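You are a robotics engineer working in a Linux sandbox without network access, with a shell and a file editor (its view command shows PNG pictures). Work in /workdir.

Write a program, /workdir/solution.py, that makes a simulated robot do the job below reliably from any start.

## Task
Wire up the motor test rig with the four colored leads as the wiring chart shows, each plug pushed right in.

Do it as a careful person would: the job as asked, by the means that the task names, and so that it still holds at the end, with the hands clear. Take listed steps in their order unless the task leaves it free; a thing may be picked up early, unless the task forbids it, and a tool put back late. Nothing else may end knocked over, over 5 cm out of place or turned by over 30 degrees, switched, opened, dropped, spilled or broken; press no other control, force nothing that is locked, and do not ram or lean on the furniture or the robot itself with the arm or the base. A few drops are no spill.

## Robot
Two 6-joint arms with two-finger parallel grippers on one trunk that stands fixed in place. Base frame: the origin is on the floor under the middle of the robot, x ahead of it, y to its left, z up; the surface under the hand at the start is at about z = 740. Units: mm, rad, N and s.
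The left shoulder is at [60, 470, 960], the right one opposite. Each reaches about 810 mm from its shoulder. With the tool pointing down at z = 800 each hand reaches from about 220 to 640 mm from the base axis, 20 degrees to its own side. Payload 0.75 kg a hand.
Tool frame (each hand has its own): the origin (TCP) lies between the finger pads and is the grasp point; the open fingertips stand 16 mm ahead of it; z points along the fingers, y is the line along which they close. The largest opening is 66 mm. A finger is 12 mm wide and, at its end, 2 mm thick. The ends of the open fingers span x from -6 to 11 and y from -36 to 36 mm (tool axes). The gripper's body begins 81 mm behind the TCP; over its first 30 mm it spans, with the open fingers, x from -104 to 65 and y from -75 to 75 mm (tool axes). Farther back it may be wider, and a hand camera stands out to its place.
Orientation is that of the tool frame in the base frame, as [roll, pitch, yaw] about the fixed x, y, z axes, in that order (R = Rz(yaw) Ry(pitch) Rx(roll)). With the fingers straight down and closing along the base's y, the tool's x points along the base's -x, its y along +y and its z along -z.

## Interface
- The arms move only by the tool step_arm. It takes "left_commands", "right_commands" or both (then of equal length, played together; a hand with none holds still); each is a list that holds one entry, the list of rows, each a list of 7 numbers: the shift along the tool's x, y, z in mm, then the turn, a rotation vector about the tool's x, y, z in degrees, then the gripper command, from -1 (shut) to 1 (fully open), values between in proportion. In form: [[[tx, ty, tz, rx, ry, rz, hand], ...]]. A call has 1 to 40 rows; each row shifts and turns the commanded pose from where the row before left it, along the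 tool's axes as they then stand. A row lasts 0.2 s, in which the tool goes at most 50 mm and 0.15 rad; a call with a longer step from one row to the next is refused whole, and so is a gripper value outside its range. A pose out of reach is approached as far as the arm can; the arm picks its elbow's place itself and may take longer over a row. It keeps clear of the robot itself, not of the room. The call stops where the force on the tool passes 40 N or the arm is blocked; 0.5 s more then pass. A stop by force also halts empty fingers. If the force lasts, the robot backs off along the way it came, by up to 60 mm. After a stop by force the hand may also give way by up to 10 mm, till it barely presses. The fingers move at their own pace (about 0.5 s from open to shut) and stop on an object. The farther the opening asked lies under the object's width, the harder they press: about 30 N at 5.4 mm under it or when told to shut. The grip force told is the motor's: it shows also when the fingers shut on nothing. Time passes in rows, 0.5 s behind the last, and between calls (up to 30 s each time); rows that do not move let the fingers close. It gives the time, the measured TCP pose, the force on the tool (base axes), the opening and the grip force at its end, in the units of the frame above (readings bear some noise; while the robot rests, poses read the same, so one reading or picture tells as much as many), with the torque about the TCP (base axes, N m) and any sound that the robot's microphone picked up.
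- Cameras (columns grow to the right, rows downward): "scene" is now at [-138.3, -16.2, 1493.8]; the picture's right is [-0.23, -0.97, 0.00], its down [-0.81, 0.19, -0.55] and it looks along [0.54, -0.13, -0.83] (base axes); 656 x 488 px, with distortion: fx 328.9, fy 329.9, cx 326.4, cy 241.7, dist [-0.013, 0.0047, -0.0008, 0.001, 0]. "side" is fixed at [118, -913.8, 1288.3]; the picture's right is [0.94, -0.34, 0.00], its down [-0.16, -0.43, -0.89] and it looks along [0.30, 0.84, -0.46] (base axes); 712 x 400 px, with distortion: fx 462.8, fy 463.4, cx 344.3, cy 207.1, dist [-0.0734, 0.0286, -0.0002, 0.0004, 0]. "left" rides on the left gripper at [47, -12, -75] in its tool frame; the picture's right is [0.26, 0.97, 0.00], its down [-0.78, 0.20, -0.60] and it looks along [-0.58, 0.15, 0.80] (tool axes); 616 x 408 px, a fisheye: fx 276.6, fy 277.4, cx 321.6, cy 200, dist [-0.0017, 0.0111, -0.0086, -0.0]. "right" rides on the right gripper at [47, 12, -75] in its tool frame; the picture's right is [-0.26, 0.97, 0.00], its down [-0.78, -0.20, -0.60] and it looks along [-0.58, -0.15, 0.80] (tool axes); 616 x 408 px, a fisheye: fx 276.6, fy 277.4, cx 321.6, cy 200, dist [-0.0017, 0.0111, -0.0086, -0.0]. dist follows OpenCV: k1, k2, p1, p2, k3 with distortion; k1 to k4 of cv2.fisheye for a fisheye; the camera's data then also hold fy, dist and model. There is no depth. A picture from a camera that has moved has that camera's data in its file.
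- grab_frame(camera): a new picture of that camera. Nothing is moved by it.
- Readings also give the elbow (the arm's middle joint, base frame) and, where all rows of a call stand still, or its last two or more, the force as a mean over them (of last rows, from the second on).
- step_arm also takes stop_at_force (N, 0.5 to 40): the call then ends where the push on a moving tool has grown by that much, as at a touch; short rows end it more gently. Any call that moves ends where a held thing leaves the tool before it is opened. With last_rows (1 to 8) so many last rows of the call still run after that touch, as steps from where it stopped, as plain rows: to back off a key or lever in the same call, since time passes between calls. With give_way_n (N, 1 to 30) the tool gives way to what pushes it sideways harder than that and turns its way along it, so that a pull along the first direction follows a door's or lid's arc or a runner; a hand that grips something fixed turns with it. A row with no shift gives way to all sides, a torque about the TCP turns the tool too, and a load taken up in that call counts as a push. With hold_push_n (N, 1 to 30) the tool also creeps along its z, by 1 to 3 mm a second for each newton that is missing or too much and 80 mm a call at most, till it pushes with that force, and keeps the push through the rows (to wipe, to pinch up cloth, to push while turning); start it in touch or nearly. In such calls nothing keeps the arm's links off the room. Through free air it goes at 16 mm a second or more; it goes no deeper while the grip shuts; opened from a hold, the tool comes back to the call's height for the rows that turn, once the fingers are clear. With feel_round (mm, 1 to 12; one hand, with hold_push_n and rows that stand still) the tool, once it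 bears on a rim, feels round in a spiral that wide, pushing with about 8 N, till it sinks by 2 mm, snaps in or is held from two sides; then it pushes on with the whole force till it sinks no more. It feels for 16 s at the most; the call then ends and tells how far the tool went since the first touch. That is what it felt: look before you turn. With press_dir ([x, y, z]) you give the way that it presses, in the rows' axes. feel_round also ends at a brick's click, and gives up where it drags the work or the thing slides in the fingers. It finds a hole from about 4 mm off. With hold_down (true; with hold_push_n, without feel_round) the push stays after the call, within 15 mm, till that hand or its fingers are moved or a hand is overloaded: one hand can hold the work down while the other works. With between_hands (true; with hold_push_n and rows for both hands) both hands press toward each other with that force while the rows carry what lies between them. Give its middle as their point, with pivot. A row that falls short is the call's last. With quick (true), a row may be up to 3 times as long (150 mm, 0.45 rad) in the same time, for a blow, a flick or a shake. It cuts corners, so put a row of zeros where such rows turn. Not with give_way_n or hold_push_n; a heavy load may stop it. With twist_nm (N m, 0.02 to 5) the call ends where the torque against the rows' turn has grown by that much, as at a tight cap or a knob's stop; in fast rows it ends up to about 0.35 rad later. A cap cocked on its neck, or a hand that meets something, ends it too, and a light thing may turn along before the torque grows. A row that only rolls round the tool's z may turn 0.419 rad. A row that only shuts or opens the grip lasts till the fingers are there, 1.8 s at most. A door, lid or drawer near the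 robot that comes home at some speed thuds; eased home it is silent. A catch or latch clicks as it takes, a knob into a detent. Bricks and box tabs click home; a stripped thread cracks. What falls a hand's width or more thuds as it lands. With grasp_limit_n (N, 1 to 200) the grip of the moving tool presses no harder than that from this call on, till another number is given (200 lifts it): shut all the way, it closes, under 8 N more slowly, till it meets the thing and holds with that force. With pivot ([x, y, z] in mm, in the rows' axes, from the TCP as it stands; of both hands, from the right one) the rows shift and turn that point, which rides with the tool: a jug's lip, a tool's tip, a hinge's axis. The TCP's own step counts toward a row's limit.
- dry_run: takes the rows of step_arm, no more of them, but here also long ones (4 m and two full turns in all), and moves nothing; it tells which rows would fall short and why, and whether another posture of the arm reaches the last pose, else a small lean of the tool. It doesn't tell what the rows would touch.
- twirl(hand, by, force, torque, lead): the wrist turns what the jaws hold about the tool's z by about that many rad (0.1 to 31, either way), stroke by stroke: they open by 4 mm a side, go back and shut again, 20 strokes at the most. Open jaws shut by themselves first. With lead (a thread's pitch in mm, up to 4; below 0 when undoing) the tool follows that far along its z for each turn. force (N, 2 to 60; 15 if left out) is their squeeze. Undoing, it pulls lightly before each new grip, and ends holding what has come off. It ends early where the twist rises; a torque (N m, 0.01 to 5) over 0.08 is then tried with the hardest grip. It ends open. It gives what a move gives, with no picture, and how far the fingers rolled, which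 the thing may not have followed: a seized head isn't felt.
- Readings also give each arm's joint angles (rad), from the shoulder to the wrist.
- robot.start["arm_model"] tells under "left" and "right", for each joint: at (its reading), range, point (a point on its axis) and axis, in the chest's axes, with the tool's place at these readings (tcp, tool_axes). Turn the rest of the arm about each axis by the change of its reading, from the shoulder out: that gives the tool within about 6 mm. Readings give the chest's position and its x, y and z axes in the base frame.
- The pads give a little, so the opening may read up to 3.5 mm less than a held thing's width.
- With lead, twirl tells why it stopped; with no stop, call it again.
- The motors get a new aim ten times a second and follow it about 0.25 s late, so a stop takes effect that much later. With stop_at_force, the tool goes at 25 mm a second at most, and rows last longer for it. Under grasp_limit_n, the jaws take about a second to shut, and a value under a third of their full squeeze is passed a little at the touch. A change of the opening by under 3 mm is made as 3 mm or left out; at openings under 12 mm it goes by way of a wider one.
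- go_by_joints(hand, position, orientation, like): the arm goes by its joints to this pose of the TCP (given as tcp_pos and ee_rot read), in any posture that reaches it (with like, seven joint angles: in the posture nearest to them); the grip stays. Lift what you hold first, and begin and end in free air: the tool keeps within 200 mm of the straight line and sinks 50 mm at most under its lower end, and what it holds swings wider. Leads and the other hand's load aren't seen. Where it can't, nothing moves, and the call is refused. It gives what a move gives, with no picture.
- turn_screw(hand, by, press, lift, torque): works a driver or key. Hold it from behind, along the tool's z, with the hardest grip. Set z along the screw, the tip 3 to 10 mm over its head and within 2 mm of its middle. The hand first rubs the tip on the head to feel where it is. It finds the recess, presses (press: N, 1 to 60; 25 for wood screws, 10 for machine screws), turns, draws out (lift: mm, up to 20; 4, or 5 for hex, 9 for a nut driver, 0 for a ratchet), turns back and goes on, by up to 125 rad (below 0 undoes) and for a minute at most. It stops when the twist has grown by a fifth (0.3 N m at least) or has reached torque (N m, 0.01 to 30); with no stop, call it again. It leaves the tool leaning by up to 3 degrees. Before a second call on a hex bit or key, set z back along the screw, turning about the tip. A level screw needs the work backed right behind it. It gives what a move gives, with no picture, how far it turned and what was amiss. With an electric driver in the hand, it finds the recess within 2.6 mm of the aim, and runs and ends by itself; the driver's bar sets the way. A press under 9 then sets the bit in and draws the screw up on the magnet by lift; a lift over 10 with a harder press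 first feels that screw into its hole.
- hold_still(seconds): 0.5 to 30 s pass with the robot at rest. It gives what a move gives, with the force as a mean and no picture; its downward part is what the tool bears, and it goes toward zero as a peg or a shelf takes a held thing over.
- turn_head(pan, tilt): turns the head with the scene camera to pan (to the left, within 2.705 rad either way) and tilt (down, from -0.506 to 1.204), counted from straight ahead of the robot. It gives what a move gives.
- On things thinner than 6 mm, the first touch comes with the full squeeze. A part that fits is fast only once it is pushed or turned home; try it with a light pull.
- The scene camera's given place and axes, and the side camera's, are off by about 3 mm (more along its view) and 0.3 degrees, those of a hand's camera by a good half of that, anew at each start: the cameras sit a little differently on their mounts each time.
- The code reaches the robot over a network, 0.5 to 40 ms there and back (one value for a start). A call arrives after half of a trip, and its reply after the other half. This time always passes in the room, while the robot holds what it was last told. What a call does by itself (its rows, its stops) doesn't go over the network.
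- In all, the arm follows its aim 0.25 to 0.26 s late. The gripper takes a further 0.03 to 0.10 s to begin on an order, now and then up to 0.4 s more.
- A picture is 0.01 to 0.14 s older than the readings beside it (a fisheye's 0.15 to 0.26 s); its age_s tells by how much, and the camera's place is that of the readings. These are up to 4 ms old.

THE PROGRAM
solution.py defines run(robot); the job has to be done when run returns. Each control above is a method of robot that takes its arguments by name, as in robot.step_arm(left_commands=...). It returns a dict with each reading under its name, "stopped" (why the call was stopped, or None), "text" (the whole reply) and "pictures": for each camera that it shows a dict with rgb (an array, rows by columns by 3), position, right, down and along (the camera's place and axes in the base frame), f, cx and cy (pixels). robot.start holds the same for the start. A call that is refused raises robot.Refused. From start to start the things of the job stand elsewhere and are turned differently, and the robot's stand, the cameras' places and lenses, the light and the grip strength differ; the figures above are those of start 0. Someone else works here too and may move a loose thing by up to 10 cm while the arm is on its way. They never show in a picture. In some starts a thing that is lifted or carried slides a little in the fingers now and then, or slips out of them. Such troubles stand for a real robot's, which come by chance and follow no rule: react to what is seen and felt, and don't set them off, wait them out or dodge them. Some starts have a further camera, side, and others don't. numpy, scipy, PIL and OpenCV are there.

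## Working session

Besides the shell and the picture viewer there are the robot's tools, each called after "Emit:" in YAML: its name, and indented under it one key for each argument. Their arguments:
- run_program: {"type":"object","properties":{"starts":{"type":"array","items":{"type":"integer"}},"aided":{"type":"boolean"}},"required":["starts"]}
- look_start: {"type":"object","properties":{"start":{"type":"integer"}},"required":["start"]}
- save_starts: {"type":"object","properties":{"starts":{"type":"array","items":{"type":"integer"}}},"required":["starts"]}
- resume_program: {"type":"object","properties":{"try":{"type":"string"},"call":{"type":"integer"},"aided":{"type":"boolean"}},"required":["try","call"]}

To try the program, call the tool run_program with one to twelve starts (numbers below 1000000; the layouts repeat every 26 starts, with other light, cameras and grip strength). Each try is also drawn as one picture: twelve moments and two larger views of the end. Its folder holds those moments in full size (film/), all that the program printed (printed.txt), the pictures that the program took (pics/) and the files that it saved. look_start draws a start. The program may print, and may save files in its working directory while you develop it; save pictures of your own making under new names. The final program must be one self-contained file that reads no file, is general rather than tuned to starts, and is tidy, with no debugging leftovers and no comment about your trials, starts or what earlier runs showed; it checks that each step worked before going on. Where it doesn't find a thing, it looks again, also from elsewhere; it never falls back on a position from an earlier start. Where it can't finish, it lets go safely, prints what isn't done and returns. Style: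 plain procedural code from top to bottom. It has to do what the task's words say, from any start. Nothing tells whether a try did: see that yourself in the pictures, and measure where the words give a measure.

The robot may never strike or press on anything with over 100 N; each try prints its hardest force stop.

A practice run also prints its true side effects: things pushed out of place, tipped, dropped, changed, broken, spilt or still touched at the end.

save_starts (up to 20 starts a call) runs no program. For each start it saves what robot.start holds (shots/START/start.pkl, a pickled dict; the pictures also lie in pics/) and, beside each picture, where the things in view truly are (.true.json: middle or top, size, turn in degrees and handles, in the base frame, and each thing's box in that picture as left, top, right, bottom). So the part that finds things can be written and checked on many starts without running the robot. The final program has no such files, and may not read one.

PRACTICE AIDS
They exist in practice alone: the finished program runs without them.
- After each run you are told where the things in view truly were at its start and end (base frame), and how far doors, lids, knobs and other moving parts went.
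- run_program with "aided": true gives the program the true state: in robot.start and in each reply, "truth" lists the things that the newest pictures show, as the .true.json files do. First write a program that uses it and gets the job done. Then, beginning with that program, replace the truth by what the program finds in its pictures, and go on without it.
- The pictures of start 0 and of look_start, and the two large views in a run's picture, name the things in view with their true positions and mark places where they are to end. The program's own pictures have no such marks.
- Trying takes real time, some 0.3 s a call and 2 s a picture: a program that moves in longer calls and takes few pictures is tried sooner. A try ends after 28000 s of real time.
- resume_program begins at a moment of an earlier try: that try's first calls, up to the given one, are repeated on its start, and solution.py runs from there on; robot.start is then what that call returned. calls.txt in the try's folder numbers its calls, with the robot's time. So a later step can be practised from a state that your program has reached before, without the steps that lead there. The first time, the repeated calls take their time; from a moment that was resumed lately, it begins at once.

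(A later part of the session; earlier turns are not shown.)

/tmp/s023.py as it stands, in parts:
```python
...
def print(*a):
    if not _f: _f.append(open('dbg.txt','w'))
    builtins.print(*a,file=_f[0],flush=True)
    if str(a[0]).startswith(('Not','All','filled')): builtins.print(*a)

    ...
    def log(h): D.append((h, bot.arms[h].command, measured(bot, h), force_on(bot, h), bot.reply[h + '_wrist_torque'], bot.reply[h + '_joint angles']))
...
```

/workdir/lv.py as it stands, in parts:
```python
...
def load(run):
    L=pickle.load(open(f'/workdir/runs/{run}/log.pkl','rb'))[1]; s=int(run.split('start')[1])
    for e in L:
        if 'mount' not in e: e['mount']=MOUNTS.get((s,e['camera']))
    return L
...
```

```bash
cd /workdir; for s in 0 7 19; do echo "#### $s"; sed -e 's/  */ /g' runs/036_start$s/dbg.txt | grep -v -e '^mount' -e chart | cut -c1-170 | head -90; done
```

```text
#### 0
 box supply [532.4 99.8 740. ] 1 0.87
 box controller [519.8 -93. 740. ] 0 0.96
 box motor [ 563.7 -298.8 740. ] 6 0.93
 plan right [ 458. -116. 745.5] 10 tilt 0.45 False ('controller', 'IN-') 0 3.5
 table blue ['[ 451.4 -124.2 740. ] 9 m2.27 s1.00', '[ 450.7 -124. 744.6] -171 m1.37 s0.41']
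 table blue ['[ 457. -126.4 740.2] 9 m2.18 s0.95']
 table blue ['[ 458. -126.9 741.2] 9 m2.22 s0.95']
 down [0.5 1.3 2.1] -2.0 [-6.3 -6.1 7.3] 2.6
 grip 9.9 29.7 [1. 1.2 0.9] [-3.8 -4.7 1.9]
opts [(('controller', 'OUT A'), 0), (('motor', 'M2'), -0.15), (('controller', 'IN-'), 0)]
== OUT A 41
 path right 0.02 -0.01 85 0.15
 box OUT A [-7.2 -5.8 -5.4] [1. 1.1 1.7] 0.95
 socket moved [ 7.3 -5.2 -1.3] 1.0 tip [-30.1 -0.3 33.2] 0.9 3.7 at [-74.9 18.3 0. ]
 socket moved [-0.8 -0.6 2.3] 0.87 tip [-30.1 -0.3 33.2] 0.92 0.6 at [-20.7 4.5 -2.2]
 socket moved [0.6 0.3 0.3] 0.85 tip [-30.1 -0.3 33.2] 0.85 1.5 at [-8.5 -0.5 -0.2]
 in [0. 0.3] [-3.1 0.4 0.3] 0.8:-2 1.1:-6 [ 1.1 0.3 -0.7] T [ 2. 0.5 -0.5] y1 p1 box[584 -95]0
 push 5 [ 3.3 -0.1 0.6] [-5.9 -2.7 -0.6] T [4. 0.5 0. ] y1 p2 box[584 -95]0
 push 7 [ 5.2 -0.2 0.7] [-8.8 -2.1 -1.9] T [ 6. -0.5 -0.5] y1 p1 box[584 -95]0
 kind 2 OUT A right
 push 7 [ 7.3 -0. 0.4] [-8.2 -3.1 0.1] T [ 8. 0. -0.5] y2 p1 box[584 -95]0
 yaw 0.27 0.55 [ 0.9 -0. 1.6]
 push 7 [10.1 -0.3 1.6] [-7.6 -2.6 -0.4] T [11. 0. 0.] y2 p0 box[584 -95]0
 yaw 0.55 0.9 [1.2 0.2 1.8]
 push 7 [11. 0. 1.9] [-9. -3.8 -0.4] T [12. 0. 0.] y2 p0 box[584 -95]0
 yaw 0.9 0.89 [1.2 0.4 1.7]
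 push 9 [12.1 0.2 1.7] [-10.4 -3.5 -1.2] T [13. 0. 0.] y2 p0 box[584 -95]0
 yaw 0.89 0.89 [1.7 0.2 1. ]
 push 9 [12.6 0.2 1.2] [-14.3 -5.7 3.5] T [13. 1. 0.] y2 p0 box[584 -95]0
 yaw 0.89 0.72 [ 0.6 -0.8 0.3]
 push 11 [13.8 -0.7 1.3] [-14.3 -4.3 0.3] T [13. -0.5 0. ] y1 p0 box[585 -95]0
 yaw 0.72 0.72 [1.6 0.7 1. ]
 push 11 [14.1 -0.6 1.2] [-15. -3.9 4.6] T [14. -0.5 0. ] y1 p0 box[585 -95]0
 yaw 0.72 0.58 [-0. -0.3 0.3]
 push 13 [16.3 -0.8 1.7] [-14.4 -2.8 -0.3] T [15.5 0.4 0. ] y0 p0 box[585 -95]1
 yaw 0.58 0.72 [1.1 0.7 1.2]
 ! right 96 ['heard: snap']
 push 13 [19.5 -2.3 2.2] [-14.1 -5.3 -1.4] T [17.5 -0.7 -0.5] y0 p-1 box[586 -96]1
 yaw 0.72 0.61 [ 1.1 -0.3 1.3]
 pull True
 push -5 [18.7 -2. 1.8] [-2.2 -6.7 2.7] T [17.5 0.3 0. ] y0 p0 box[586 -96]1
 push -7 [18.3 -2.1 1.8] [-0.6 -7. 3.2] T [16.5 0.4 0. ] y0 p0 box[586 -96]1
 push -7 [17.8 -2. 1.9] [ 0.8 -6.6 3.2] T [16.5 0.4 0. ] y0 p0 box[586 -96]1
 push -9 [16.2 -1.8 1.7] [ 0.1 -6.7 2.6] T [14.5 0.4 0. ] y0 p0 box[586 -96]1
 push -9 [12.3 -1.3 1. ] [ -5.6 -10.3 7.1] T [10.5 -0.1 0. ] y-1 p0 box[586 -96]1
 ! right 115 ['heard: pop']
== OUT A 116
 path right -0.01 -0.02 85 0.15
 box OUT A [-5.7 -8.5 -5.3] [1.1 1. 2.9] 0.91
 socket moved [ 9. -6.6 -1.7] 0.99 tip [-30. -0. 33.8] 0.86 0.5 at [-78.9 20.3 1. ]
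 socket moved [-1.8 0.7 2.4] 0.82 tip [-30. -0. 33.8] 0.86 0.1 at [-18.9 2.5 -2.3]
 socket moved [0.4 0.4 0.6] 0.81 tip [-30. -0. 33.8] 0.89 0.8 at [-8.7 -0.2 -0.7]
 in [0. 0.3] [-4.1 0.6 0.5] 0.7:-0 3.0:-0 4.1:-2 5.1:-5 [5.1 0.6 0.1] T [ 5.5 -0.4 -0.5] y0 p1 box[586 -96]1
 push 5 [5.6 0.2 0.3] [-9. -2.2 4.7] T [ 5.5 0.1 -0.5] y1 p1 box[586 -96]1
 push 7 [ 8.5 -0.2 0.6] [-5.8 -1.9 -2.3] T [8.5 0. 0.5] y1 p1 box[586 -96]1
 push 7 [11.1 0. 1.2] [-6.9 -2.5 -0.9] T [10.5 -0. 0. ] y1 p0 box[586 -96]1
 kind 0 OUT A right
 push 7 [12.1 0.1 1.4] [-10.2 -4. 1. ] T [11.5 -0. 0. ] y1 p0 box[586 -96]1
 yaw 0.0 0.05 [1.2 0.1 1.4]
 push 9 [12.5 0. 1.3] [-13. -3.8 1. ] T [12.5 -0. 0. ] y1 p0 box[586 -96]1
 yaw 0.0 0.33 [ 1.4 -0.5 1. ]
 push 11 [14.1 -1.3 1.3] [-12.5 -3.6 -0.7] T [13. 0.8 0. ] y0 p0 box[586 -97]2
 yaw 0.0 0.1 [1.4 1. 1.4]
 push 11 [14.6 -1.2 1.2] [-15.8 -4.1 0.1] T [14. 0.8 0. ] y0 p0 box[586 -97]2
 yaw 0.0 0.12 [1.5 1.2 1.3]
 ! right 162 ['heard: snap']
 push 13 [17.6 -1.5 1.4] [-13.8 -2.9 0.9] T [17. 0.7 0. ] y0 p0 box[586 -97]2
 yaw 0.0 0.1 [0.9 0.9 1.5]
 pull True
 push -5 [17.1 -1.3 1.5] [-1.1 -5.2 3.1] T [17. 0.7 0. ] y0 p0 box[586 -97]2
 push -7 [16.5 -1.3 1.4] [-2.7 -6.5 3.5] T [16. 0.7 0. ] y0 p0 box[586 -97]2
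 push -7 [16. -1.3 1.5] [ 0.5 -5.9 1.9] T [16. 0.7 0. ] y0 p0 box[586 -97]2
 push -9 [14.9 -1.1 1.1] [ 1.5 -6.4 4. ] T [15. 0.3 0. ] y-1 p0 box[586 -97]2
 push -9 [11.7 -0.6 0.5] [-5.3 -7.7 7.2] T [11. 0.4 0. ] y-1 p0 box[586 -97]2
 push -9 [ 7.9 -0.7 0.3] [-6.7 -9.2 7.2] T [8. 0.5 0. ] y-1 p0 box[586 -97]2
 ! right 183 ['heard: pop']
== OUT A 185
 path right -0.01 -0.02 85 0.15
 box OUT A [-6.3 -7.1 -5. ] [1.2 1. 2.3] 0.95
 socket moved [ 7.9 -6.8 -1.5] 1.0 tip [-30.2 -0.1 34.3] 0.89 0.1 at [-76.4 20.8 1.9]
 socket moved [-1.1 0.9 2.1] 0.82 tip [-30.2 -0.1 34.3] 0.88 0.3 at [-20.1 2.8 -1.9]
 socket moved [1. 0. 0.5] 0.84 tip [-30.2 -0.1 34.3] 0.93 0.8 at [-8.7 -1.4 -0.7]
 in [0. 0.3] [-3.5 -0.6 -0.5] 1.3:-6 3.4:-7 4.5:-7 5.6:-12 [ 5.6 0.5 -0.3] T [6. 0.1 0.5] y0 p1 box[586 -97]2
 push 5 [ 6.1 0.1 -0.1] [-9.9 -4.6 1.1] T [ 7. 0.6 -0.5] y1 p1 box[586 -97]2
 push 7 [ 9.1 -0.2 0.4] [-7. -2.5 -0.7] T [10. 0.5 0.5] y1 p1 box[586 -97]2
 kind 1 OUT A right
 push 7 [11.2 0. 0.5] [-8.4 -3.1 -0.5] T [12. 0.4 0.5] y1 p1 box[586 -97]2
 yaw 0.0 0.3 [1.3 0.3 1.4]
 push 7 [12.1 0. 0.4] [-11. -4.2 1.4] T [13. 0.4 0.5] y1 p1 box[586 -97]2
 yaw 0.0 0.15 [1.3 0.4 1.2]
#### 7
 box supply [541. 159.4 740. ] 2 0.92
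 box controller [543.8 -39.5 740. ] -9 0.94
 box motor [ 559.9 -237.7 740. ] -33 0.98
 plan right [ 472. -232. 745.5] -10 tilt 0.45 False ('controller', 'OUT A') 0 3.7
 table blue ['[ 464.5 -242.4 734.6] -5 m2.10 s0.91', '[ 457.5 -241. 745.8] 167 m1.34 s0.45', '[ 473.6 -151. 736.8] -6 m1.57 s0.76', '[ 466.6 -151.8 745.1] -178 m1.01 s0.4
 table blue ['[ 474.9 -244.8 734.5] -5 m1.98 s0.85']
 table blue ['[ 477.6 -245.5 735.6] -4 m1.98 s0.73']
 down [ 0.4 -0.5 7.9] 5.5 [-3.4 -2.7 9.3] 4.5
 grip 9.9 33.2 [1.6 1. 0.6] [-2.9 -1.5 1.4]
opts [(('controller', 'OUT A'), 0), (('motor', 'M2'), 0), (('controller', 'IN-'), 0.3)]
== OUT A 39
 box OUT A [-8.8 -9.8 -5.9] [0.3 2. 0.9] 0.93
 socket moved [ 9.6 -3.4 -2.5] 1.0 tip [-26.2 0. 30.6] 0.85 5.6 at [-81.5 16.9 1.7]
 socket moved [-1.4 0.7 3.1] 0.94 tip [-26.2 0. 30.6] 0.92 0.7 at [-21.3 1.1 -2.8]
 socket moved [-0.2 0.4 0.5] 0.95 tip [-26.2 0. 30.6] 0.89 1.0 at [-7.7 0.1 -0.1]
 in [0. 0.3] [-3.5 0.4 2.6] 1.1:-12 3.4:-12 3.9:-15 [3.9 1.1 0.7] T [4. 0.1 0. ] y0 p0 box[606 -52]-8
 push 5 [5.1 1.1 0.8] [-9.1 -7.6 -0.4] T [5. 0.2 0. ] y0 p0 box[606 -52]-8
 push 7 [9.4 0.3 1.1] [-7.4 -4.8 -2.4] T [10.1 0.4 0.5] y1 p1 box[606 -52]-8
 kind 1 OUT A right
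 push 7 [11.6 0.6 1.2] [-9.2 -5.2 1.3] T [11.1 0.6 0.5] y1 p1 box[606 -52]-8
 yaw 0.0 0.48 [ 0.9 -0.4 1.9]
 push 7 [12.2 0.9 1.2] [-13.4 -8.8 1.2] T [12.1 0.2 0. ] y0 p0 box[606 -52]-8
 yaw 0.0 0.23 [ 1. -0.2 1.3]
 push 9 [12.8 0.8 1.1] [-15.1 -8.9 1.6] T [13.2 -0.1 0. ] y1 p0 box[606 -52]-8
 yaw 0.52 0.69 [ 1.1 -0.1 1.1]
 push 11 [13.4 0.7 1.1] [-16.1 -7.5 0.3] T [13.2 -0.1 0. ] y1 p0 box[606 -52]-8
 yaw 0.52 0.92 [1.1 0.2 1.2]
 push 13 [16.2 0.7 1.7] [-15.6 -5.5 -1.5] T [16.2 0.3 0. ] y1 p0 box[606 -52]-8
 yaw 0.62 1.11 [1.5 0.6 2.1]
 ! right 86 ['heard: snap']
 push 13 [18. 0.8 1.6] [-18.9 -9. -0.1] T [18.3 0.1 0. ] y2 p0 box[606 -52]-8
 yaw 1.9 1.86 [ 1.3 -0.5 0.6]
 pull True
 push -5 [17.4 1.1 1.6] [ -2.1 -10.7 1.7] T [17.3 -0.1 0. ] y2 p0 box[606 -52]-8
 push -7 [17. 1.1 1.5] [ 0. -11.1 2.8] T [17.3 -0.1 0. ] y2 p0 box[606 -52]-8
 push -7 [16.2 1. 1.6] [ 1.1 -9.3 1.8] T [16.3 -0.2 0. ] y2 p0 box[606 -52]-8
 push -9 [15.4 1. 1.6] [ 2.8 -10.3 2. ] T [15.3 -0.3 0. ] y2 p0 box[606 -52]-8
 push -9 [14.2 1. 1.5] [ 2.6 -10.8 2.7] T [14.2 0.5 0. ] y2 p0 box[606 -52]-8
 push -9 [8.5 1.3 1. ] [ -4.1 -14. 4.6] T [ 9.2 -0.2 0. ] y2 p0 box[606 -52]-8
 ! right 107 ['heard: pop']
== OUT A 109
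 path right -0.07 -0.08 85 0.15
 box OUT A [-7.5 -9.8 -5.7] [-0. 5.8 0.7] 0.84
 socket moved [ 8.4 -3.1 -2.7] 1.0 tip [-26.5 -0.3 30.9] 0.95 0.4 at [-78.2 15. 2. ]
 socket moved [-1.8 1.6 3.4] 0.94 tip [-26.5 -0.3 30.9] 0.89 0.3 at [-19.1 1.1 -4.1]
 socket moved [-0.5 0. 0.9] 1.0 tip [-26.5 -0.3 30.9] 0.91 0.2 at [-7.8 -1.3 -0.2]
 in [0. 0.3] [-1.9 0.9 1.7] 0.4:-3 1.3:-4 1.3:-11 [ 1.3 1.2 -1. ] T [ 0.8 0.1 -1.6] y-1 p-3 box[606 -52]-8
 push 5 [ 4.1 -0.2 0.7] [-7.5 -5.8 -0.4] T [ 3.1 -0.5 0.5] y1 p-1 box[606 -52]-8
 push 7 [6.5 0. 0.9] [-8. -5. -0.8] T [ 6.1 -0.1 -0. ] y1 p-2 box[606 -52]-8
 kind 2 OUT A right
 push 7 [ 9.9 -0.1 1.1] [-6.7 -4.9 -1.3] T [ 9.2 -0.7 -0. ] y1 p-2 box[606 -52]-8
 yaw 0.47 0.86 [ 1.7 -0.4 2.2]
 push 7 [12.1 -0.1 1.2] [-10.3 -6.7 -0.3] T [11.2 -0.4 0.5] y1 p-1 box[606 -52]-8
 yaw 0.86 1.03 [ 1.3 -1.6 0.7]
 push 7 [12.6 0.1 0.5] [-11.3 -7.5 -0.1] T [12.2 -0.3 -0.5] y1 p-1 box[606 -52]-8
 yaw 1.03 1.07 [ 1.5 -0.5 1.3]
 push 9 [13.4 0.1 0.3] [-15. -8.7 1. ] T [13.2 -0.1 0. ] y1 p0 box[606 -52]-8
 yaw 1.07 1.18 [ 0.8 -0.4 1. ]
 push 11 [13.9 0.2 0. ] [-15. -6.4 -0.5] T [13.2 -0.1 0. ] y1 p0 box[606 -52]-8
 yaw 1.18 1.29 [ 1.7 -0.4 1. ]
 push 13 [14.9 0.1 0.2] [-17.3 -7.4 -0. ] T [14.3 -1. 0. ] y1 p0 box[606 -52]-8
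 yaw 1.29 1.32 [ 1.1 -0.2 1.1]
 ! right 159 ['heard: snap']
 push 13 [18.8 -0.1 0.6] [-13.5 -3.7 -2. ] T [18.3 0.1 0.5] y2 p1 box[606 -52]-8
 yaw 1.32 1.55 [1.5 0.2 2.2]
 pull True
 push -5 [18. 0.1 0.5] [ -2.8 -11.6 2.9] T [17.3 -0.6 0. ] y1 p0 box[606 -52]-8
 push -7 [17.5 0.1 0.5] [ -1.7 -10.4 2.7] T [17.3 -0.6 0. ] y1 p0 box[606 -52]-8
 push -7 [17.3 0.2 0.8] [ -0.8 -10. 1.7] T [17.3 -0.6 0. ] y1 p0 box[606 -52]-8
 push -9 [16.3 0.2 0.5] [ 0.5 -11.1 3. ] T [16.3 -0.7 0. ] y1 p0 box[606 -52]-8
 push -9 [15.2 0.4 0.6] [ 1. -10.8 1.6] T [15.3 -0.9 0. ] y1 p0 box[606 -52]-8
 push -9 [11.5 0.7 -0.1] [ -4.6 -15.6 4.1] T [11.2 -0.4 0. ] y1 p0 box[606 -52]-8
 ! right 181 ['heard: pop']
== OUT A 182
 path right -0.08 -0.09 85 0.15
 box OUT A [ -5.8 -10.1 -5.8] [0.1 5.6 1.3] 0.84
 socket moved [ 9. -3. -2.5] 1.0 tip [-27.1 -0.4 29.9] 0.92 1.2 at [-77.5 16.3 4. ]
 socket moved [-2.9 2.2 3.7] 0.92 tip [-27.1 -0.4 29.9] 0.91 0.7 at [-19. 0.7 -3.7]
 socket moved [-0.5 0.1 0.7] 0.97 tip [-27.1 -0.4 29.9] 0.95 1.1 at [-7.3 -1.7 -3.6]
 in [0. 0.3] [-3.7 -0.3 -1. ] 0.9:-1 1.9:-2 2.3:-6 [ 2.3 0.5 -0. ] T [ 2. -0.2 -0.6] y0 p-3 box[606 -52]-8
 push 5 [ 5. -0. 0.6] [-8.1 -6.5 0.6] T [ 4.1 -0.4 -0. ] y1 p-2 box[606 -52]-8
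 push 7 [7.1 0. 0.9] [-9.8 -6. -1.2] T [ 7.2 -1. -0. ] y1 p-2 box[606 -52]-8
 kind 0 OUT A right
 push 7 [11.7 0. 1. ] [-5.6 -3.8 -2.7] T [11.2 -0.4 -0. ] y1 p-2 box[606 -52]-8
 yaw 0.0 0.81 [ 1.5 -0.9 2.3]
 push 7 [12.8 0.1 0.5] [-12.9 -7.5 0.6] T [12.1 0.7 -0.5] y1 p-1 box[606 -53]-8
 yaw 0.0 0.48 [ 1. -0.7 1.2]
 push 7 [13.1 0.1 0.2] [-13.6 -9.8 1.2] T [13. 0.8 0. ] y1 p0 box[606 -53]-8
 yaw 0.0 0.19 [ 0.7 -0.6 0.6]
 push 9 [13.6 0.2 -0.1] [-14.2 -7.6 0.7] T [13. 0.8 0. ] y1 p0 box[606 -53]-8
#### 19
 box supply [544.6 318.9 740. ] -10 0.9
 box controller [528.1 106.4 740. ] 0 0.93
 box motor [ 543.4 -104.5 740. ] -4 1.0
 plan right [422. -10. 745.5] 40 tilt 0.45 False ('controller', 'OUT A') 0.45 5.1
 table blue ['[429.4 -27.8 735.8] 37 m2.12 s0.98', '[429.9 -26.8 739.4] -141 m1.29 s0.44']
 table blue ['[434.7 -25.1 736.1] 37 m2.14 s0.95', '[437.1 -23.2 736.3] -141 m1.35 s0.45']
 table blue ['[440.3 -22. 733.9] 38 m2.01 s0.77', '[441.8 -20.4 735. ] -141 m1.34 s0.41']
 down [-0.1 1. 7.5] 5.5 [-3.1 -2.4 10.5] 3.8
 grip 9.6 32.7 [0.8 0.7 0.6] [-4.5 -5.8 1.9]
opts [(('controller', 'OUT A'), 0.45), (('motor', 'M2'), 0), (('motor', 'M1'), 0)]
== OUT A 38
 box OUT A [ 4.4 -15.2 -8.3] [-0.3 1.1 -1.3] 0.93
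 socket moved [ 9.3 -4.7 -1.3] 1.0 tip [-25.8 0.6 30.9] 0.84 5.1 at [-82.6 21.7 0.9]
 socket moved [-0.5 2.4 1.8] 0.95 tip [-26.2 0.7 29.4] 0.8 2.3 at [-22.9 -1.5 0.2]
 socket moved [-1.9 1.1 1.1] 0.9 tip [-26.2 0.7 29.4] 0.83 0.4 at [-6.7 -1.3 -1.6]
 in [0. 0.3] [-4.6 0.4 0.4] 1.1:-3 1.9:-2 2.9:-7 [2.9 1.7 0.7] T [4.9 0.5 0.1] y1 p4 box[599 102]0
 push 5 [2.7 1.3 0.5] [-9.9 -5.3 1. ] T [3.9 1. 0.6] y2 p5 box[599 102]0
 push 7 [3.8 1.3 0.9] [-9.2 -3.5 -1.3] T [4.8 1.6 0.6] y3 p5 box[599 102]0
 push 7 [3.6 1.3 0.8] [-9.2 -3.1 -0.9] T [4.8 1.6 0.6] y3 p5 box[599 102]0
 push 9 [7. 0.9 2.7] [-11.1 -4.4 -0.3] T [9. 0. 0.] y2 p2 box[599 102]0
 kind 1 OUT A right
 push 7 [10.3 1. 3.6] [-7.8 -2. 1.1] T [12. -0.5 0. ] y1 p0 box[599 102]0
 yaw 0.0 0.26 [-0.8 0.1 0.3]
 push 7 [11. 0.9 3. ] [-11.6 -8.1 2. ] T [13. 0. 0.] y2 p0 box[599 102]0
 yaw 0.0 0.55 [ 1.2 -0.6 1.3]
 push 9 [11.4 1.2 3. ] [-19.6 -12.6 4.8] T [13. 0. 0.] y2 p0 box[599 102]0
 yaw 0.52 0.63 [ 1.4 -1. -0.1]
 push 11 [13. 0.8 3.4] [-20.3 -12.2 2.9] T [14. 0. 0.] y2 p0 box[599 102]0
 yaw 0.52 0.63 [ 1.4 -0.8 1. ]
 push 11 [15.3 1. 3.3] [-16.6 -8.5 2.1] T [17. -1. 0.] y2 p0 box[599 102]0
 yaw 0.95 1.08 [ 1.3 -0.7 0.3]
 ! right 90 ['heard: snap']
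 push 11 [16.4 1.4 2.9] [-16.9 -7.1 1.6] T [16.9 0.6 0. ] y3 p2 box[600 101]0
 yaw 2.01 2.37 [1.8 0.3 1.2]
 pull True
 push -5 [15.9 1.3 2.7] [ -3.8 -10.3 2.2] T [16.9 0.6 0. ] y3 p2 box[600 101]0
 push -7 [15.8 1.3 2.6] [ -3.2 -14.2 6.1] T [16.9 0.6 0. ] y3 p2 box[600 101]0
 push -7 [15.4 1.2 2.6] [ -4.2 -14.1 5.3] T [15.9 0.6 0. ] y3 p2 box[600 101]0
 push -9 [14.8 1.2 2.6] [ -2.1 -14.1 3.3] T [15.9 0.6 0. ] y3 p2 box[600 101]0
 push -9 [14.1 1.2 2.4] [ -2.8 -14.3 4.8] T [15. 0. 0.] y2 p2 box[600 101]0
 push -9 [13.7 1.1 2.5] [ 0.5 -12.1 4. ] T [13.9 0.6 0. ] y3 p2 box[600 101]0
 fast
 push -11 [8.7 1.3 1.6] [ -2.3 -17.2 6.6] T [9.9 1. 0.6] y2 p3 box[600 101]0
 ! right 117 ['heard: pop']
 push -13 [-21.5 19.1 -6.7] [-5.9 -9.1 2.7] T [-20.5 19.6 -3.3] y5 p9 box[600 101]0
 push -5 [-34.4 15.2 -3.3] [-5.3 -9.5 1.6] T [-33.5 16.1 0.2] y4 p10 box[600 101]0
== OUT A 123
 box OUT A [ 5.4 -16.5 -8.7] [-0.3 1.1 -0.9] 0.93
 socket moved [10.4 -4.6 -1. ] 0.96 tip [-28.9 0.6 25.9] 0.81 1.8 at [-80.1 15.6 3.6]
 socket moved [-5.1 5.3 3.1] 0.97 tip [-28.9 0.6 25.9] 0.96 1.0 at [-16.7 -2.4 -3.5]
 socket moved [-1. 0.6 0.8] 0.84 tip [-28.9 0.6 25.9] 0.93 1.2 at [-7.1 0.6 -1.4]
 in [0. 0.3] [-3.4 0.2 0.6] 0.5:-6 1.7:-6 [1.7 1. 0.8] T [2. 0.5 0.6] y1 p3 box[600 101]0
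 push 5 [3.7 0.2 1.7] [-11.5 -8.6 0.2] T [ 4. 0. -0.5] y2 p1 box[600 101]0
 push 7 [5.2 0.4 1.8] [-10.9 -5.7 -0.8] T [ 5. 0. -0.5] y2 p1 box[600 101]0
 push 7 [6.4 0.7 2.1] [-15.7 -9.6 0.8] T [6. 0. 0.5] y2 p1 box[600 101]0
 kind 2 OUT A right
 push 7 [9.3 0.3 3. ] [-10.2 -4.5 -0.1] T [9.5 1. 0. ] y1 p0 box[600 101]1
 yaw -0.09 0.03 [ 1.1 -0.6 1.6]
 push 7 [11.4 0.4 3.1] [-14.9 -9.8 0.7] T [11.5 0.5 0. ] y0 p0 box[600 101]1
 yaw 0.03 -0.14 [ 1.4 -0.6 0.8]
 push 7 [12.3 0.1 3.2] [-16. -10.3 3.4] T [12.5 0.4 0. ] y0 p0 box[600 101]1
 yaw -0.14 -0.26 [ 0.2 -1.2 -0.4]
 push 9 [13.3 -0.5 3.1] [-18.5 -10.8 1.6] T [12.5 -0.6 0. ] y0 p0 box[600 101]1
 yaw -0.26 -0.21 [ 1.2 -1. 0.7]
 push 9 [15.2 -2.1 3. ] [-19.9 -12.7 4. ] T [14. 0.3 0. ] y-1 p0 box[600 99]2
 yaw -0.21 -0.64 [ 0.6 -1.4 0.1]
 push 9 [16.2 -3.3 3.4] [-21.2 -14.5 3.2] T [13.5 0.2 -0.5] y-2 p-1 box[601 99]3
 yaw -0.64 -0.49 [ 0.7 -2.2 0.5]
 push 11 [18. -4.8 3.1] [-19.2 -11.1 4.9] T [14.5 0.1 0. ] y-2 p0 box[602 98]3
 yaw -0.49 -0.36 [-0.8 -0.6 1.7]
 ! right 177 ['heard: snap']
 push 11 [21.3 -5.3 3.5] [-14.9 -5.4 2.4] T [17.4 -0.5 -0.5] y-1 p-1 box[602 98]3
 yaw -0.36 -0.36 [ 0.7 -0.8 1. ]
 pull True
 push -5 [19.8 -6.4 3.8] [ -3.6 -11.5 1.8] T [16.4 -0.4 0. ] y-1 p0 box[602 98]3
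 push -7 [18.3 -6.4 3.6] [ -2.6 -11.8 2.7] T [14.4 -0.3 0. ] y-1 p0 box[602 98]3
 push -7 [13.1 -6.5 3.3] [ -5. -14.6 2.7] T [ 9.4 -0.6 0. ] y-2 p0 box[602 98]3
 ! right 190 ['heard: pop']
== OUT A 190
 box OUT A [ 9. -22.3 -8.4] [-0.4 0.7 1. ] 0.88
 socket moved [ 5.8 -2.1 -1.2] 1.0 tip [-27.8 0.7 27.4] 0.8 1.0 at [-76.6 15. -4.4]
 socket moved [-1.5 2.3 2.6] 0.93 tip [-27.8 0.7 27.4] 0.8 0.6 at [-23. -1.5 -7.3]
 socket moved [-0.3 0.5 0.5] 0.8 tip [-27.8 0.7 27.4] 0.83 0.9 at [-9.9 -3.3 -6.9]
 in [0. 0.3] [-4.3 -3.1 -7.2] -1.7:-5 [-1.7 -2.8 -6.6] T [-0.9 -3.5 -7.9] y1 p4 box[602 98]3
 push 5 [-0.8 -6.7 -5.1] [-12.1 -10.9 2.8] T [-0. -6.6 -6.9] y1 p4 box[602 98]3
 push 7 [-0.3 -7.8 -4.9] [-13.4 -8.1 2.1] T [-0.1 -8.6 -5.9] y1 p4 box[602 98]3
 push 7 [-0.4 -8.7 -5. ] [-14.9 -8.8 4.5] T [-0.2 -9.6 -5.9] y1 p4 box[602 98]3
 push 9 [-0.3 -9.8 -4.5] [-15.1 -6.7 2.5] T [ -0.3 -10. -5.9] y2 p4 box[602 98]3
 push 9 [ -0.2 -11.3 -4.9] [-16.2 -9.7 3.1] T [ -0.4 -12.5 -5.9] y1 p4 box[602 98]3
missed
```

```bash
cd /workdir && python - <<'EOF'
import pickle,numpy as np
np.set_printoptions(precision=1,suppress=True,linewidth=200)
N=pickle.load(open('runs/036_start19/nudges.pkl','rb'))
for i,n in enumerate(N):
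    if i>len(N)-36: print(i,n[1],'way',n[2]*1e3,'short',n[3]*1e3,'err',n[4],'lead',(n[5]*1e3).round().astype(int).tolist())
L=pickle.load(open('runs/036_start19/log.pkl','rb'))[1]
for e in L[-8:]: print(e['tag'][0],e['reply']['t'],np.array(e['reply']['right_joint angles'])*1000,e['reply']['right_tcp_pos'])
EOF
tail -12 runs/036_start19/dbg.txt | cut -c1-150; python - <<'EOF'
import pickle
st=pickle.load(open('/workdir/shots/19/start.pkl','rb')); print(st['arm_model']['right']['range'])
EOF
```

```text
35 False way [  1.1   4.6 -25.5  14.6  45.9   4.1] short [ -3.5  16.7 -52.   26.7  63.3  -8.4] err [ 1.7 -0.2 -2.4] lead [[0, 1, 1, -12, -1, 4], [0, -1, 4, -11, 0, 7]]
36 False way [ 3.  -5.4 -8.  22.5 41.3 -0.2] short [ -7.5  40.1 -68.8  18.7  52.5 -13. ] err [-2.9  0.4  5.9] lead [[0, 1, 1, -12, -1, 4], [0, -1, 4, -11, 0, 7]]
37 False way [ 27.6 -51.9 113.5  -6.8 -38.   35.9] short [ -5.2  29.4 -67.1  18.4  55.9 -14.7] err [-3.6 -2.3 -0.3] lead [[0, 1, 1, -12, -1, 4], [0, -1, 4, -11, 0, 7]]
38 True way [-10.7  26.9 -39.6  30.2  37.4 -26.8] short [ -5.3  11.2 -32.1  32.3  34.4 -21.5] err [-1.6 -1.4 -0.9] lead [[-4, 6, -10, -4, 6, -6], [-3, 7, -4, 0, 10, -2]]
39 True way [-14.2  24.2 -58.3  42.2  47.2 -38. ] short [ -3.    1.9 -23.   32.1  27.3 -19.2] err [-0.2 -2.3 -4.3] lead [[-7, 7, -18, 5, 14, -15], [-4, 9, -12, 9, 18, -11]]
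40 True way [ -71.4   72.1 -154.3   27.4   67.9  -71.6] short [  0.5   8.5 -20.6   6.7  15.6   4.5] err [-0.4 -2.  -0.5] lead [[-6, 12, -18, 10, 18, -12], [-4, 15, -18, 14, 18, -9]]
41 True way [ -7.6  25.6 -55.1  15.3  32.8  -9.7] short [ -2.2   6.5 -33.5   9.6  27.1  -9.9] err [-2.9 -2.6 -5.5] lead [[-8, 15, -18, 14, 18, -18], [-5, 18, -18, 18, 18, -14]]
42 True way [ -7.3  17.7 -61.5  -3.7  41.2   1.7] short [  0.7  -1.1 -24.1   3.1  22.    1.3] err [-1.5 -2.9 -7.6] lead [[-7, 14, -18, 17, 18, -17], [-5, 17, -18, 18, 18, -13]]
43 True way [ -7.2  17.8 -62.2  11.1  40.9 -12.2] short [  0.7   4.  -31.4  -2.1  22.1   3.7] err [-2.6 -3.3 -7.1] lead [[-7, 16, -18, 16, 18, -14], [-5, 18, -18, 16, 18, -11]]
44 True way [  1.4  11.4 -45.4 -14.6  29.9   7.7] short [ -2.5   3.1 -30.5  -0.5  23.2  -6.3] err [-3.9 -1.8 -7.3] lead [[-8, 18, -18, 15, 18, -17], [-6, 18, -18, 16, 18, -16]]
45 True way [ -4.2   7.5 -39.3   1.2  27.6  -9.1] short [  2.4   1.9 -28.6  -4.1  22.2   5. ] err [-1.6 -3.5 -7.5] lead [[-6, 18, -18, 13, 18, -14], [-5, 18, -18, 13, 18, -13]]
46 True way [  1.4   4.6 -34.1  -3.1  24.9   3.3] short [ -0.4   3.4 -29.7  -4.3  21.8   5.4] err [-3.1 -2.3 -7. ] lead [[-7, 18, -18, 10, 18, -11], [-5, 18, -18, 11, 18, -9]]
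47 True way [ -1.4   6.1 -35.3  -3.3  24.6   3.7] short [  1.    2.6 -30.1   1.3  23.9  -1.3] err [-1.8 -3.2 -7.4] lead [[-6, 18, -18, 11, 18, -12], [-5, 18, -18, 12, 18, -10]]
48 False way [ -3.9  17.7 -61.7   5.4  42.4  -8.5] short [ -2.1  10.  -44.6   8.5  34.8 -11.7] err [-3.2 -2.8 -6.8] lead [[-6, 18, -18, 11, 18, -12], [-5, 18, -18, 12, 18, -10]]
49 False way [-1.2  2.7 -8.2  7.1 10.2 -3.8] short [ -0.7   3.4 -17.5   3.   18.7  -3.1] err [-0.9 -0.7 -2.4] lead [[-6, 18, -18, 11, 18, -12], [-5, 18, -18, 12, 18, -10]]
50 False way [ 4.5 -9.1  7.8 -2.3  6.   5.7] short [ -1.3   7.  -34.2   0.2  20.9  -0.5] err [-4.  -3.1 -6.2] lead [[-6, 18, -18, 11, 18, -12], [-5, 18, -18, 12, 18, -10]]
51 False way [ 5.2 -7.9 -3.9 -6.7  5.7 10.9] short [-3.2 -0.6 -8.9  2.7  8.8 -5.2] err [-2.2  0.3 -2.9] lead [[-6, 18, -18, 11, 18, -12], [-5, 18, -18, 12, 18, -10]]
52 False way [ 14.  -36.   62.9 -16.4 -27.   26.2] short [ -4.6  -3.  -17.9  10.7  20.9 -14.4] err [-3.1 -0.4 -6.4] lead [[-6, 18, -18, 11, 18, -12], [-5, 18, -18, 12, 18, -10]]
53 True way [-14.5  23.3 -30.2  27.7  23.3 -43.2] short [ -3.4 -12.6  -8.1  18.1  14.7 -27.7] err [-1.3 -0.9 -7.6] lead [[-8, 12, -18, 18, 18, -18], [-7, 9, -18, 18, 18, -18]]
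54 True way [-13.9  -3.5 -25.8  22.9  18.6 -43.5] short [ 0.5 -3.5 -8.1  2.1 11.5 -5.8] err [-1.  -0.9 -3.7] lead [[-8, 9, -18, 18, 18, -18], [-6, 7, -18, 18, 18, -18]]
55 True way [-106.6   50.5 -122.2   76.4   35.4 -184.9] short [ -0.4   4.  -18.5   2.8  24.6 -17.1] err [-1.5  0.1 -2.5] lead [[-8, 11, -18, 18, 18, -18], [-7, 10, -18, 18, 18, -18]]
56 True way [ -9.6  15.7 -41.3   8.2  31.9 -32.4] short [  1.6   4.5 -24.7  -0.9  28.7  -8.4] err [-2.3 -1.2 -4.1] lead [[-7, 13, -18, 18, 18, -18], [-6, 13, -18, 17, 18, -18]]
57 True way [ -5.1   9.6 -42.6   6.7  38.4 -30.4] short [  0.9   2.5 -25.2  -2.9  31.  -12.6] err [-2.7 -0.6 -5.4] lead [[-6, 15, -18, 16, 18, -18], [-5, 15, -18, 15, 18, -18]]
58 True way [ -7.9  15.  -49.4   2.4  39.3 -27.5] short [ -1.   -1.2 -19.8  -2.8  19.9 -11. ] err [-3.6 -0.8 -6.1] lead [[-7, 14, -18, 15, 18, -18], [-6, 14, -18, 13, 18, -18]]
59 True way [ -4.    1.4 -28.2   4.1  22.2 -19.6] short [  0.1  -0.9 -19.6   2.2  16.5 -11. ] err [-3.  -2.1 -5.8] lead [[-7, 14, -18, 16, 18, -18], [-6, 13, -18, 15, 18, -18]]
60 True way [ -1.8   1.8 -25.    3.4  18.3 -14.2] short [  3.6   1.6 -23.2  -8.1  17.2  -1.9] err [-3.5 -3.2 -5.9] lead [[-4, 14, -18, 12, 18, -18], [-4, 15, -18, 9, 18, -18]]
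61 True way [  2.4   3.4 -26.5  -7.4  18.4  -3.8] short [ -3.1  -1.2 -19.6  -3.9  18.9  -3.2] err [-4.5  0.2 -6.2] lead [[-6, 14, -18, 9, 18, -18], [-6, 14, -18, 7, 18, -18]]
62 True way [ -4.3   0.6 -23.   -3.2  20.1  -5.2] short [ -1.3   0.3 -19.6   4.1  20.8  -1. ] err [-2.6 -0.8 -4.9] lead [[-7, 14, -18, 12, 18, -18], [-7, 14, -18, 9, 18, -18]]
63 False way [ -7.4   9.2 -36.4   9.9  27.3 -12.5] short [ -3.1   1.6 -19.1   1.8  14.9  -7.1] err [-3.7 -0.4 -4.3] lead [[-7, 14, -18, 12, 18, -18], [-7, 14, -18, 9, 18, -18]]
64 False way [ -5.9   6.  -27.7   3.5  18.  -12. ] short [ -6.2   1.4 -18.2  -0.2   8.4 -12.3] err [-5.5  0.3 -4.5] lead [[-7, 14, -18, 12, 18, -18], [-7, 14, -18, 9, 18, -18]]
65 False way [  1.6   7.9 -18.4   3.5  23.7   1.5] short [ -1.2   1.3 -16.8   2.7  21.2 -11.2] err [-1.9  0.1 -3.5] lead [[-7, 14, -18, 12, 18, -18], [-7, 14, -18, 9, 18, -18]]
66 False way [ 4.6 -7.2 -0.3 -1.  15.5 -1.2] short [ -0.5   3.7 -13.9   1.4  20.2  -2.8] err [-0.9  0.6 -1.4] lead [[-7, 14, -18, 12, 18, -18], [-7, 14, -18, 9, 18, -18]]
67 False way [ 6.8 -6.7  6.2 -3.2 13.2  9.8] short [ -0.5   3.  -21.4   3.7  16.5  -8.2] err [-3.1 -2.  -4.1] lead [[-7, 14, -18, 12, 18, -18], [-7, 14, -18, 9, 18, -18]]
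68 False way [ 17.1 -20.6  24.1  -7.1   1.3  21.5] short [ -0.3   4.7 -24.7   7.   18.9 -10.9] err [-3.2 -2.7 -3.8] lead [[-7, 14, -18, 12, 18, -18], [-7, 14, -18, 9, 18, -18]]
69 False way [ 11.1 -74.   11.   14.4  62.  -17.9] short [ -0.5   0.5 -18.5   0.1  24.6  -5.3] err [-2.1 -0.  -4.5] lead [[-7, 14, -18, 12, 18, -18], [-7, 14, -18, 9, 18, -18]]
box 192.8 [ 956.  929.    0.  815. -173.  819. 1121.] [472.7, 72.2, 875.1]
socket 197.4 [ 965.  925.    0. 1138.  -65.  527. 1045.] [432.1, 56.4, 781.2]
socket 200.7 [ 887. 1009.    0.  979.  -33.  588.  963.] [484.2, 44.9, 779.5]
socket 203.4 [ 871. 1044.    0.  906.  -24.  630.  944.] [497.0, 44.2, 780.3]
box 231.3 [ 805.  576.    0. 1384. -422.  930. 1080.] [485.8, -121.9, 885.1]
socket 235.9 [ 866.  698.    0. 1511. -457.  792. 1290.] [442.0, -118.1, 786.1]
socket 239.3 [ 749.  759.    0. 1388. -374.  812. 1100.] [494.5, -139.1, 785.9]
socket 241.9 [ 735.  784.    0. 1335. -358.  841. 1061.] [503.6, -139.6, 785.4]
   box M2 [  4.9 -16.9  -8.3] [-0.9  1.1 -3. ] 0.82
   socket moved [ 6.4 -2.8  1.7] 0.94 tip [-26.9   0.7  26.3] 0.75 3.8 at [-77.8  15.9  -3.3]
   socket moved [-3.4  3.5  2.1] 0.87 tip [-26.9   0.7  26.3] 0.79 0.3 at [-20.1  -1.5  -5.8]
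   socket moved [-0.5  0.9  0.5] 0.83 tip [-26.9   0.7  26.3] 0.77 0.2 at [-10.6  -1.9  -6.8]
     in [0.  0.3] [-4.5 -0.6 -4.3] -2.1:-2 -2.0:-5 [-2.  -0.4 -4.6] T [ 0.3 -0.7 -4.9] y0 p4 box[ 614 -114]-4
     push 5 [-1.6 -4.8 -4.1] [-10.2  -6.6   0.9] T [ 0.6 -6.2 -4.9] y-1 p4 box[ 614 -114]-4
     push 7 [-1.5 -5.2 -3.9] [-12.3  -6.    2.2] T [ 0.6 -5.6 -4.4] y0 p5 box[ 614 -114]-4
     push 7 [-1.5 -6.5 -3.7] [-14.   -7.3   2.9] T [ 0.7 -8.2 -3.4] y-1 p5 box[ 614 -114]-4
     push 9 [-1.2 -6.6 -3.5] [-15.2  -7.5   3.3] T [ 0.7 -7.6 -3.4] y0 p5 box[ 614 -114]-4
     push 9 [-1.3 -7.4 -3.4] [-11.   -4.1   0.8] T [ 0.8 -8.6 -3.4] y0 p5 box[ 614 -114]-4
missed
Not done: supply -, supply +, controller IN+, controller IN-, controller OUT A, controller OUT B, motor M1, motor M2
[[-3.05433, 3.05433], [-1.81514, 1.22173], [0.0, 0.0], [0.03491, 3.10669], [-3.05433, 3.05433], [-1.8326, 2.19911], [-3.05433, 3.05433]]
```

```bash
cd /workdir && ls runs/036_start19; sed -n 118,135p runs/036_start19/calls.txt | cut -c1-300; python - <<'EOF'
import pickle,numpy as np
np.set_printoptions(precision=1,suppress=True,linewidth=200)
N=pickle.load(open('runs/036_start19/nudges.pkl','rb'))
for i,n in enumerate(N[:39]):
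    if i>8: print(i,n[1],'way',n[2]*1e3,'short',n[3]*1e3,'err',n[4],'lead',(n[5].mean(0)*1e3).round().astype(int).tolist())
EOF
```

```text
calls.txt
dbg.txt
film
film.png
log.pkl
nudges.pkl
pics
printed.txt
solution.py
118 197.4 s hold_still
119 197.4 s grab_frame
120 198.8 s step_arm
121 199.7 s step_arm
122 200.7 s hold_still
123 200.8 s grab_frame
124 201.7 s step_arm
125 202.4 s step_arm
126 203.4 s hold_still
127 203.4 s grab_frame
128 204.4 s step_arm
129 205.2 s step_arm
130 205.9 s step_arm
131 206.7 s step_arm
132 207.7 s hold_still
133 208.8 s step_arm
134 212.0 s step_arm
135 215.1 s step_arm
9 True way [ -4.6   1.4  25.7 -15.9 -20.2  11.3] short [ 0.7 -7.9 17.  -2.2 -7.9  5.8] err [1.9 1.7 0.4] lead [-1, -3, 11, -7, -2, 5]
10 True way [ -9.    2.8  -4.5  14.4  -1.2 -18.6] short [-2.2 -3.   8.5  1.2 -4.7 -0.7] err [-0.2  1.7  0.8] lead [-3, -5, 16, -6, -5, 5]
11 True way [-81.7  56.4 -88.8  -8.4   0.9 -63.9] short [ 2.3  2.5  1.7 -7.3 -2.5 11.2] err [ 1.  -0.3  1.8] lead [-1, -4, 17, -11, -5, 12]
12 True way [ -6.6  16.4 -26.5  10.7   7.8 -14.1] short [-0.3  4.3 -8.7 -0.7  1.3 -6.1] err [-1.2 -1.  -0.4] lead [-1, -1, 12, -11, -4, 8]
13 True way [ -23.3   27.2  -68.8  105.1   39.4 -116.2] short [-0.5 -4.   8.5  3.1 -8.1 -7.5] err [ 0.5  0.1 -0.2] lead [-2, -4, 17, -9, -9, 3]
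14 True way [ -9.1  12.2 -24.3  17.8   5.9 -29.1] short [ -1.4   1.   -5.2   3.2   1.3 -10.4] err [-1.1 -0.4 -1.1] lead [-3, -3, 14, -7, -9, -3]
15 True way [  1.6   4.8 -14.3  -8.5   8.6   1.3] short [ 1.4 -2.   4.1 -8.9 -4.   9. ] err [ 0.1 -0.1 -0.4] lead [-2, -4, 16, -13, -11, 2]
16 True way [-0.5  1.6 -3.3 -5.7 -0.8  4.3] short [-0.4 -0.6  2.4 -4.3 -3.4  2.6] err [-0.5  0.3  0.1] lead [-2, -5, 18, -15, -11, 4]
17 False way [ -9.4  15.4 -30.4  14.9  10.8 -21.5] short [-0.4 -1.2  1.6 -4.6  3.1  8.4] err [-0.3  1.1  0. ] lead [-2, -5, 18, -15, -11, 4]
18 False way [ -3.2   4.9 -10.7   0.1   8.6   1.5] short [-1.7  2.6 -6.2 -3.9  7.1  7.9] err [-1.5  1.2  0. ] lead [-2, -5, 18, -15, -11, 4]
19 False way [ -4.5   8.9 -18.8   0.7  12.7   1. ] short [-5.   3.7 -7.4  5.1  5.  -2.8] err [-2.6  1.6  0.3] lead [-2, -5, 18, -15, -11, 4]
20 False way [  4.    0.    1.5 -25.3   1.2  36.4] short [ -1.5   0.1 -11.8   4.6   0.9  -1.5] err [-2.2 -2.2 -4.3] lead [-2, -5, 18, -15, -11, 4]
21 False way [ 4.4 -9.6  8.  -5.7 -7.4 13.4] short [ -3.1   8.2 -19.   17.    7.  -13.3] err [-2.  -1.6 -0.6] lead [-2, -5, 18, -15, -11, 4]
22 False way [ 4.3 -3.5  4.9  3.9 -2.7  5.7] short [ -6.3   7.7 -19.   19.8   8.4 -18.5] err [-3.5 -0.4 -0.8] lead [-2, -5, 18, -15, -11, 4]
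23 False way [-1.8  0.8 -5.1 11.8  2.9 -7. ] short [-2.   2.5 -9.3 11.3  5.8 -5.4] err [-1.  -0.6 -1. ] lead [-2, -5, 18, -15, -11, 4]
24 True way [ -5.5  25.8 -17.9   9.1   0.2 -17.7] short [  1.7  11.  -16.4   7.8   9.2  -0.1] err [ 0.2 -1.9  2.1] lead [-1, 2, 8, -11, -11, 4]
25 True way [ -7.9  21.9 -38.4  24.8  16.2 -24.8] short [  0.9   3.2 -13.3   3.4  14.9   0.4] err [-0.6 -0.9 -1.4] lead [0, 4, 0, -8, -2, 4]
26 True way [-131.9  104.3 -248.5  378.7  178.1 -438.5] short [-0.7 -0.9 -6.1 -0.8  9.4  4.9] err [-0.6  0.2 -2. ] lead [-1, 4, -4, -9, 4, 7]
27 True way [ -9.   17.6 -43.1   6.   27.9  -7.5] short [ 0.3  0.5 -3.7 -2.   4.8 -3.2] err [-0.1 -0.  -0.6] lead [0, 4, -6, -10, 7, 5]
28 True way [ -0.8  21.  -60.1  -1.3  50.5  -5.3] short [-0.8 -2.   4.6  4.2 -5.8 -1.2] err [-0.1 -0.1 -0.2] lead [0, 3, -3, -8, 3, 4]
29 True way [ -8.9  19.9 -39.   10.1  16.  -12.5] short [ 0.  -2.8  3.6 -5.6  1.   4.4] err [-0.2  0.9 -0.4] lead [0, 1, -1, -11, 4, 7]
30 True way [ -1.3   7.2 -22.7  -5.   21.7   5.1] short [ 0.3 -1.3  2.5 -0.4 -3.1 -0.8] err [ 0.  -0.2 -0.2] lead [0, 0, 0, -11, 2, 7]
31 True way [-1.4  3.9 -7.9  0.7  2.1 -3.1] short [-0.4 -0.4  3.3  0.1 -4.8 -1.8] err [-0.3  0.1  0.5] lead [0, 0, 2, -11, -1, 6]
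32 False way [ -7.9  20.6 -40.2   9.6  19.5 -10.8] short [-3.7  4.5 -7.6 10.2  4.1 -8.6] err [-1.1  0.4  0.5] lead [0, 0, 2, -11, -1, 6]
33 False way [ -6.3  13.8 -26.1  11.9  13.4 -11.9] short [-4.3  3.2 -4.9  6.5  1.6 -4.7] err [-1.8  1.   0.5] lead [0, 0, 2, -11, -1, 6]
34 False way [ -4.8  15.5 -38.5  20.5  37.3 -12.6] short [ -4.1  23.9 -64.2  17.8  65.2  -2.2] err [-0.2 -0.  -2.1] lead [0, 0, 2, -11, -1, 6]
35 False way [  1.1   4.6 -25.5  14.6  45.9   4.1] short [ -3.5  16.7 -52.   26.7  63.3  -8.4] err [ 1.7 -0.2 -2.4] lead [0, 0, 2, -11, -1, 6]
36 False way [ 3.  -5.4 -8.  22.5 41.3 -0.2] short [ -7.5  40.1 -68.8  18.7  52.5 -13. ] err [-2.9  0.4  5.9] lead [0, 0, 2, -11, -1, 6]
37 False way [ 27.6 -51.9 113.5  -6.8 -38.   35.9] short [ -5.2  29.4 -67.1  18.4  55.9 -14.7] err [-3.6 -2.3 -0.3] lead [0, 0, 2, -11, -1, 6]
38 True way [-10.7  26.9 -39.6  30.2  37.4 -26.8] short [ -5.3  11.2 -32.1  32.3  34.4 -21.5] err [-1.6 -1.4 -0.9] lead [-4, 7, -7, -2, 8, -4]
```

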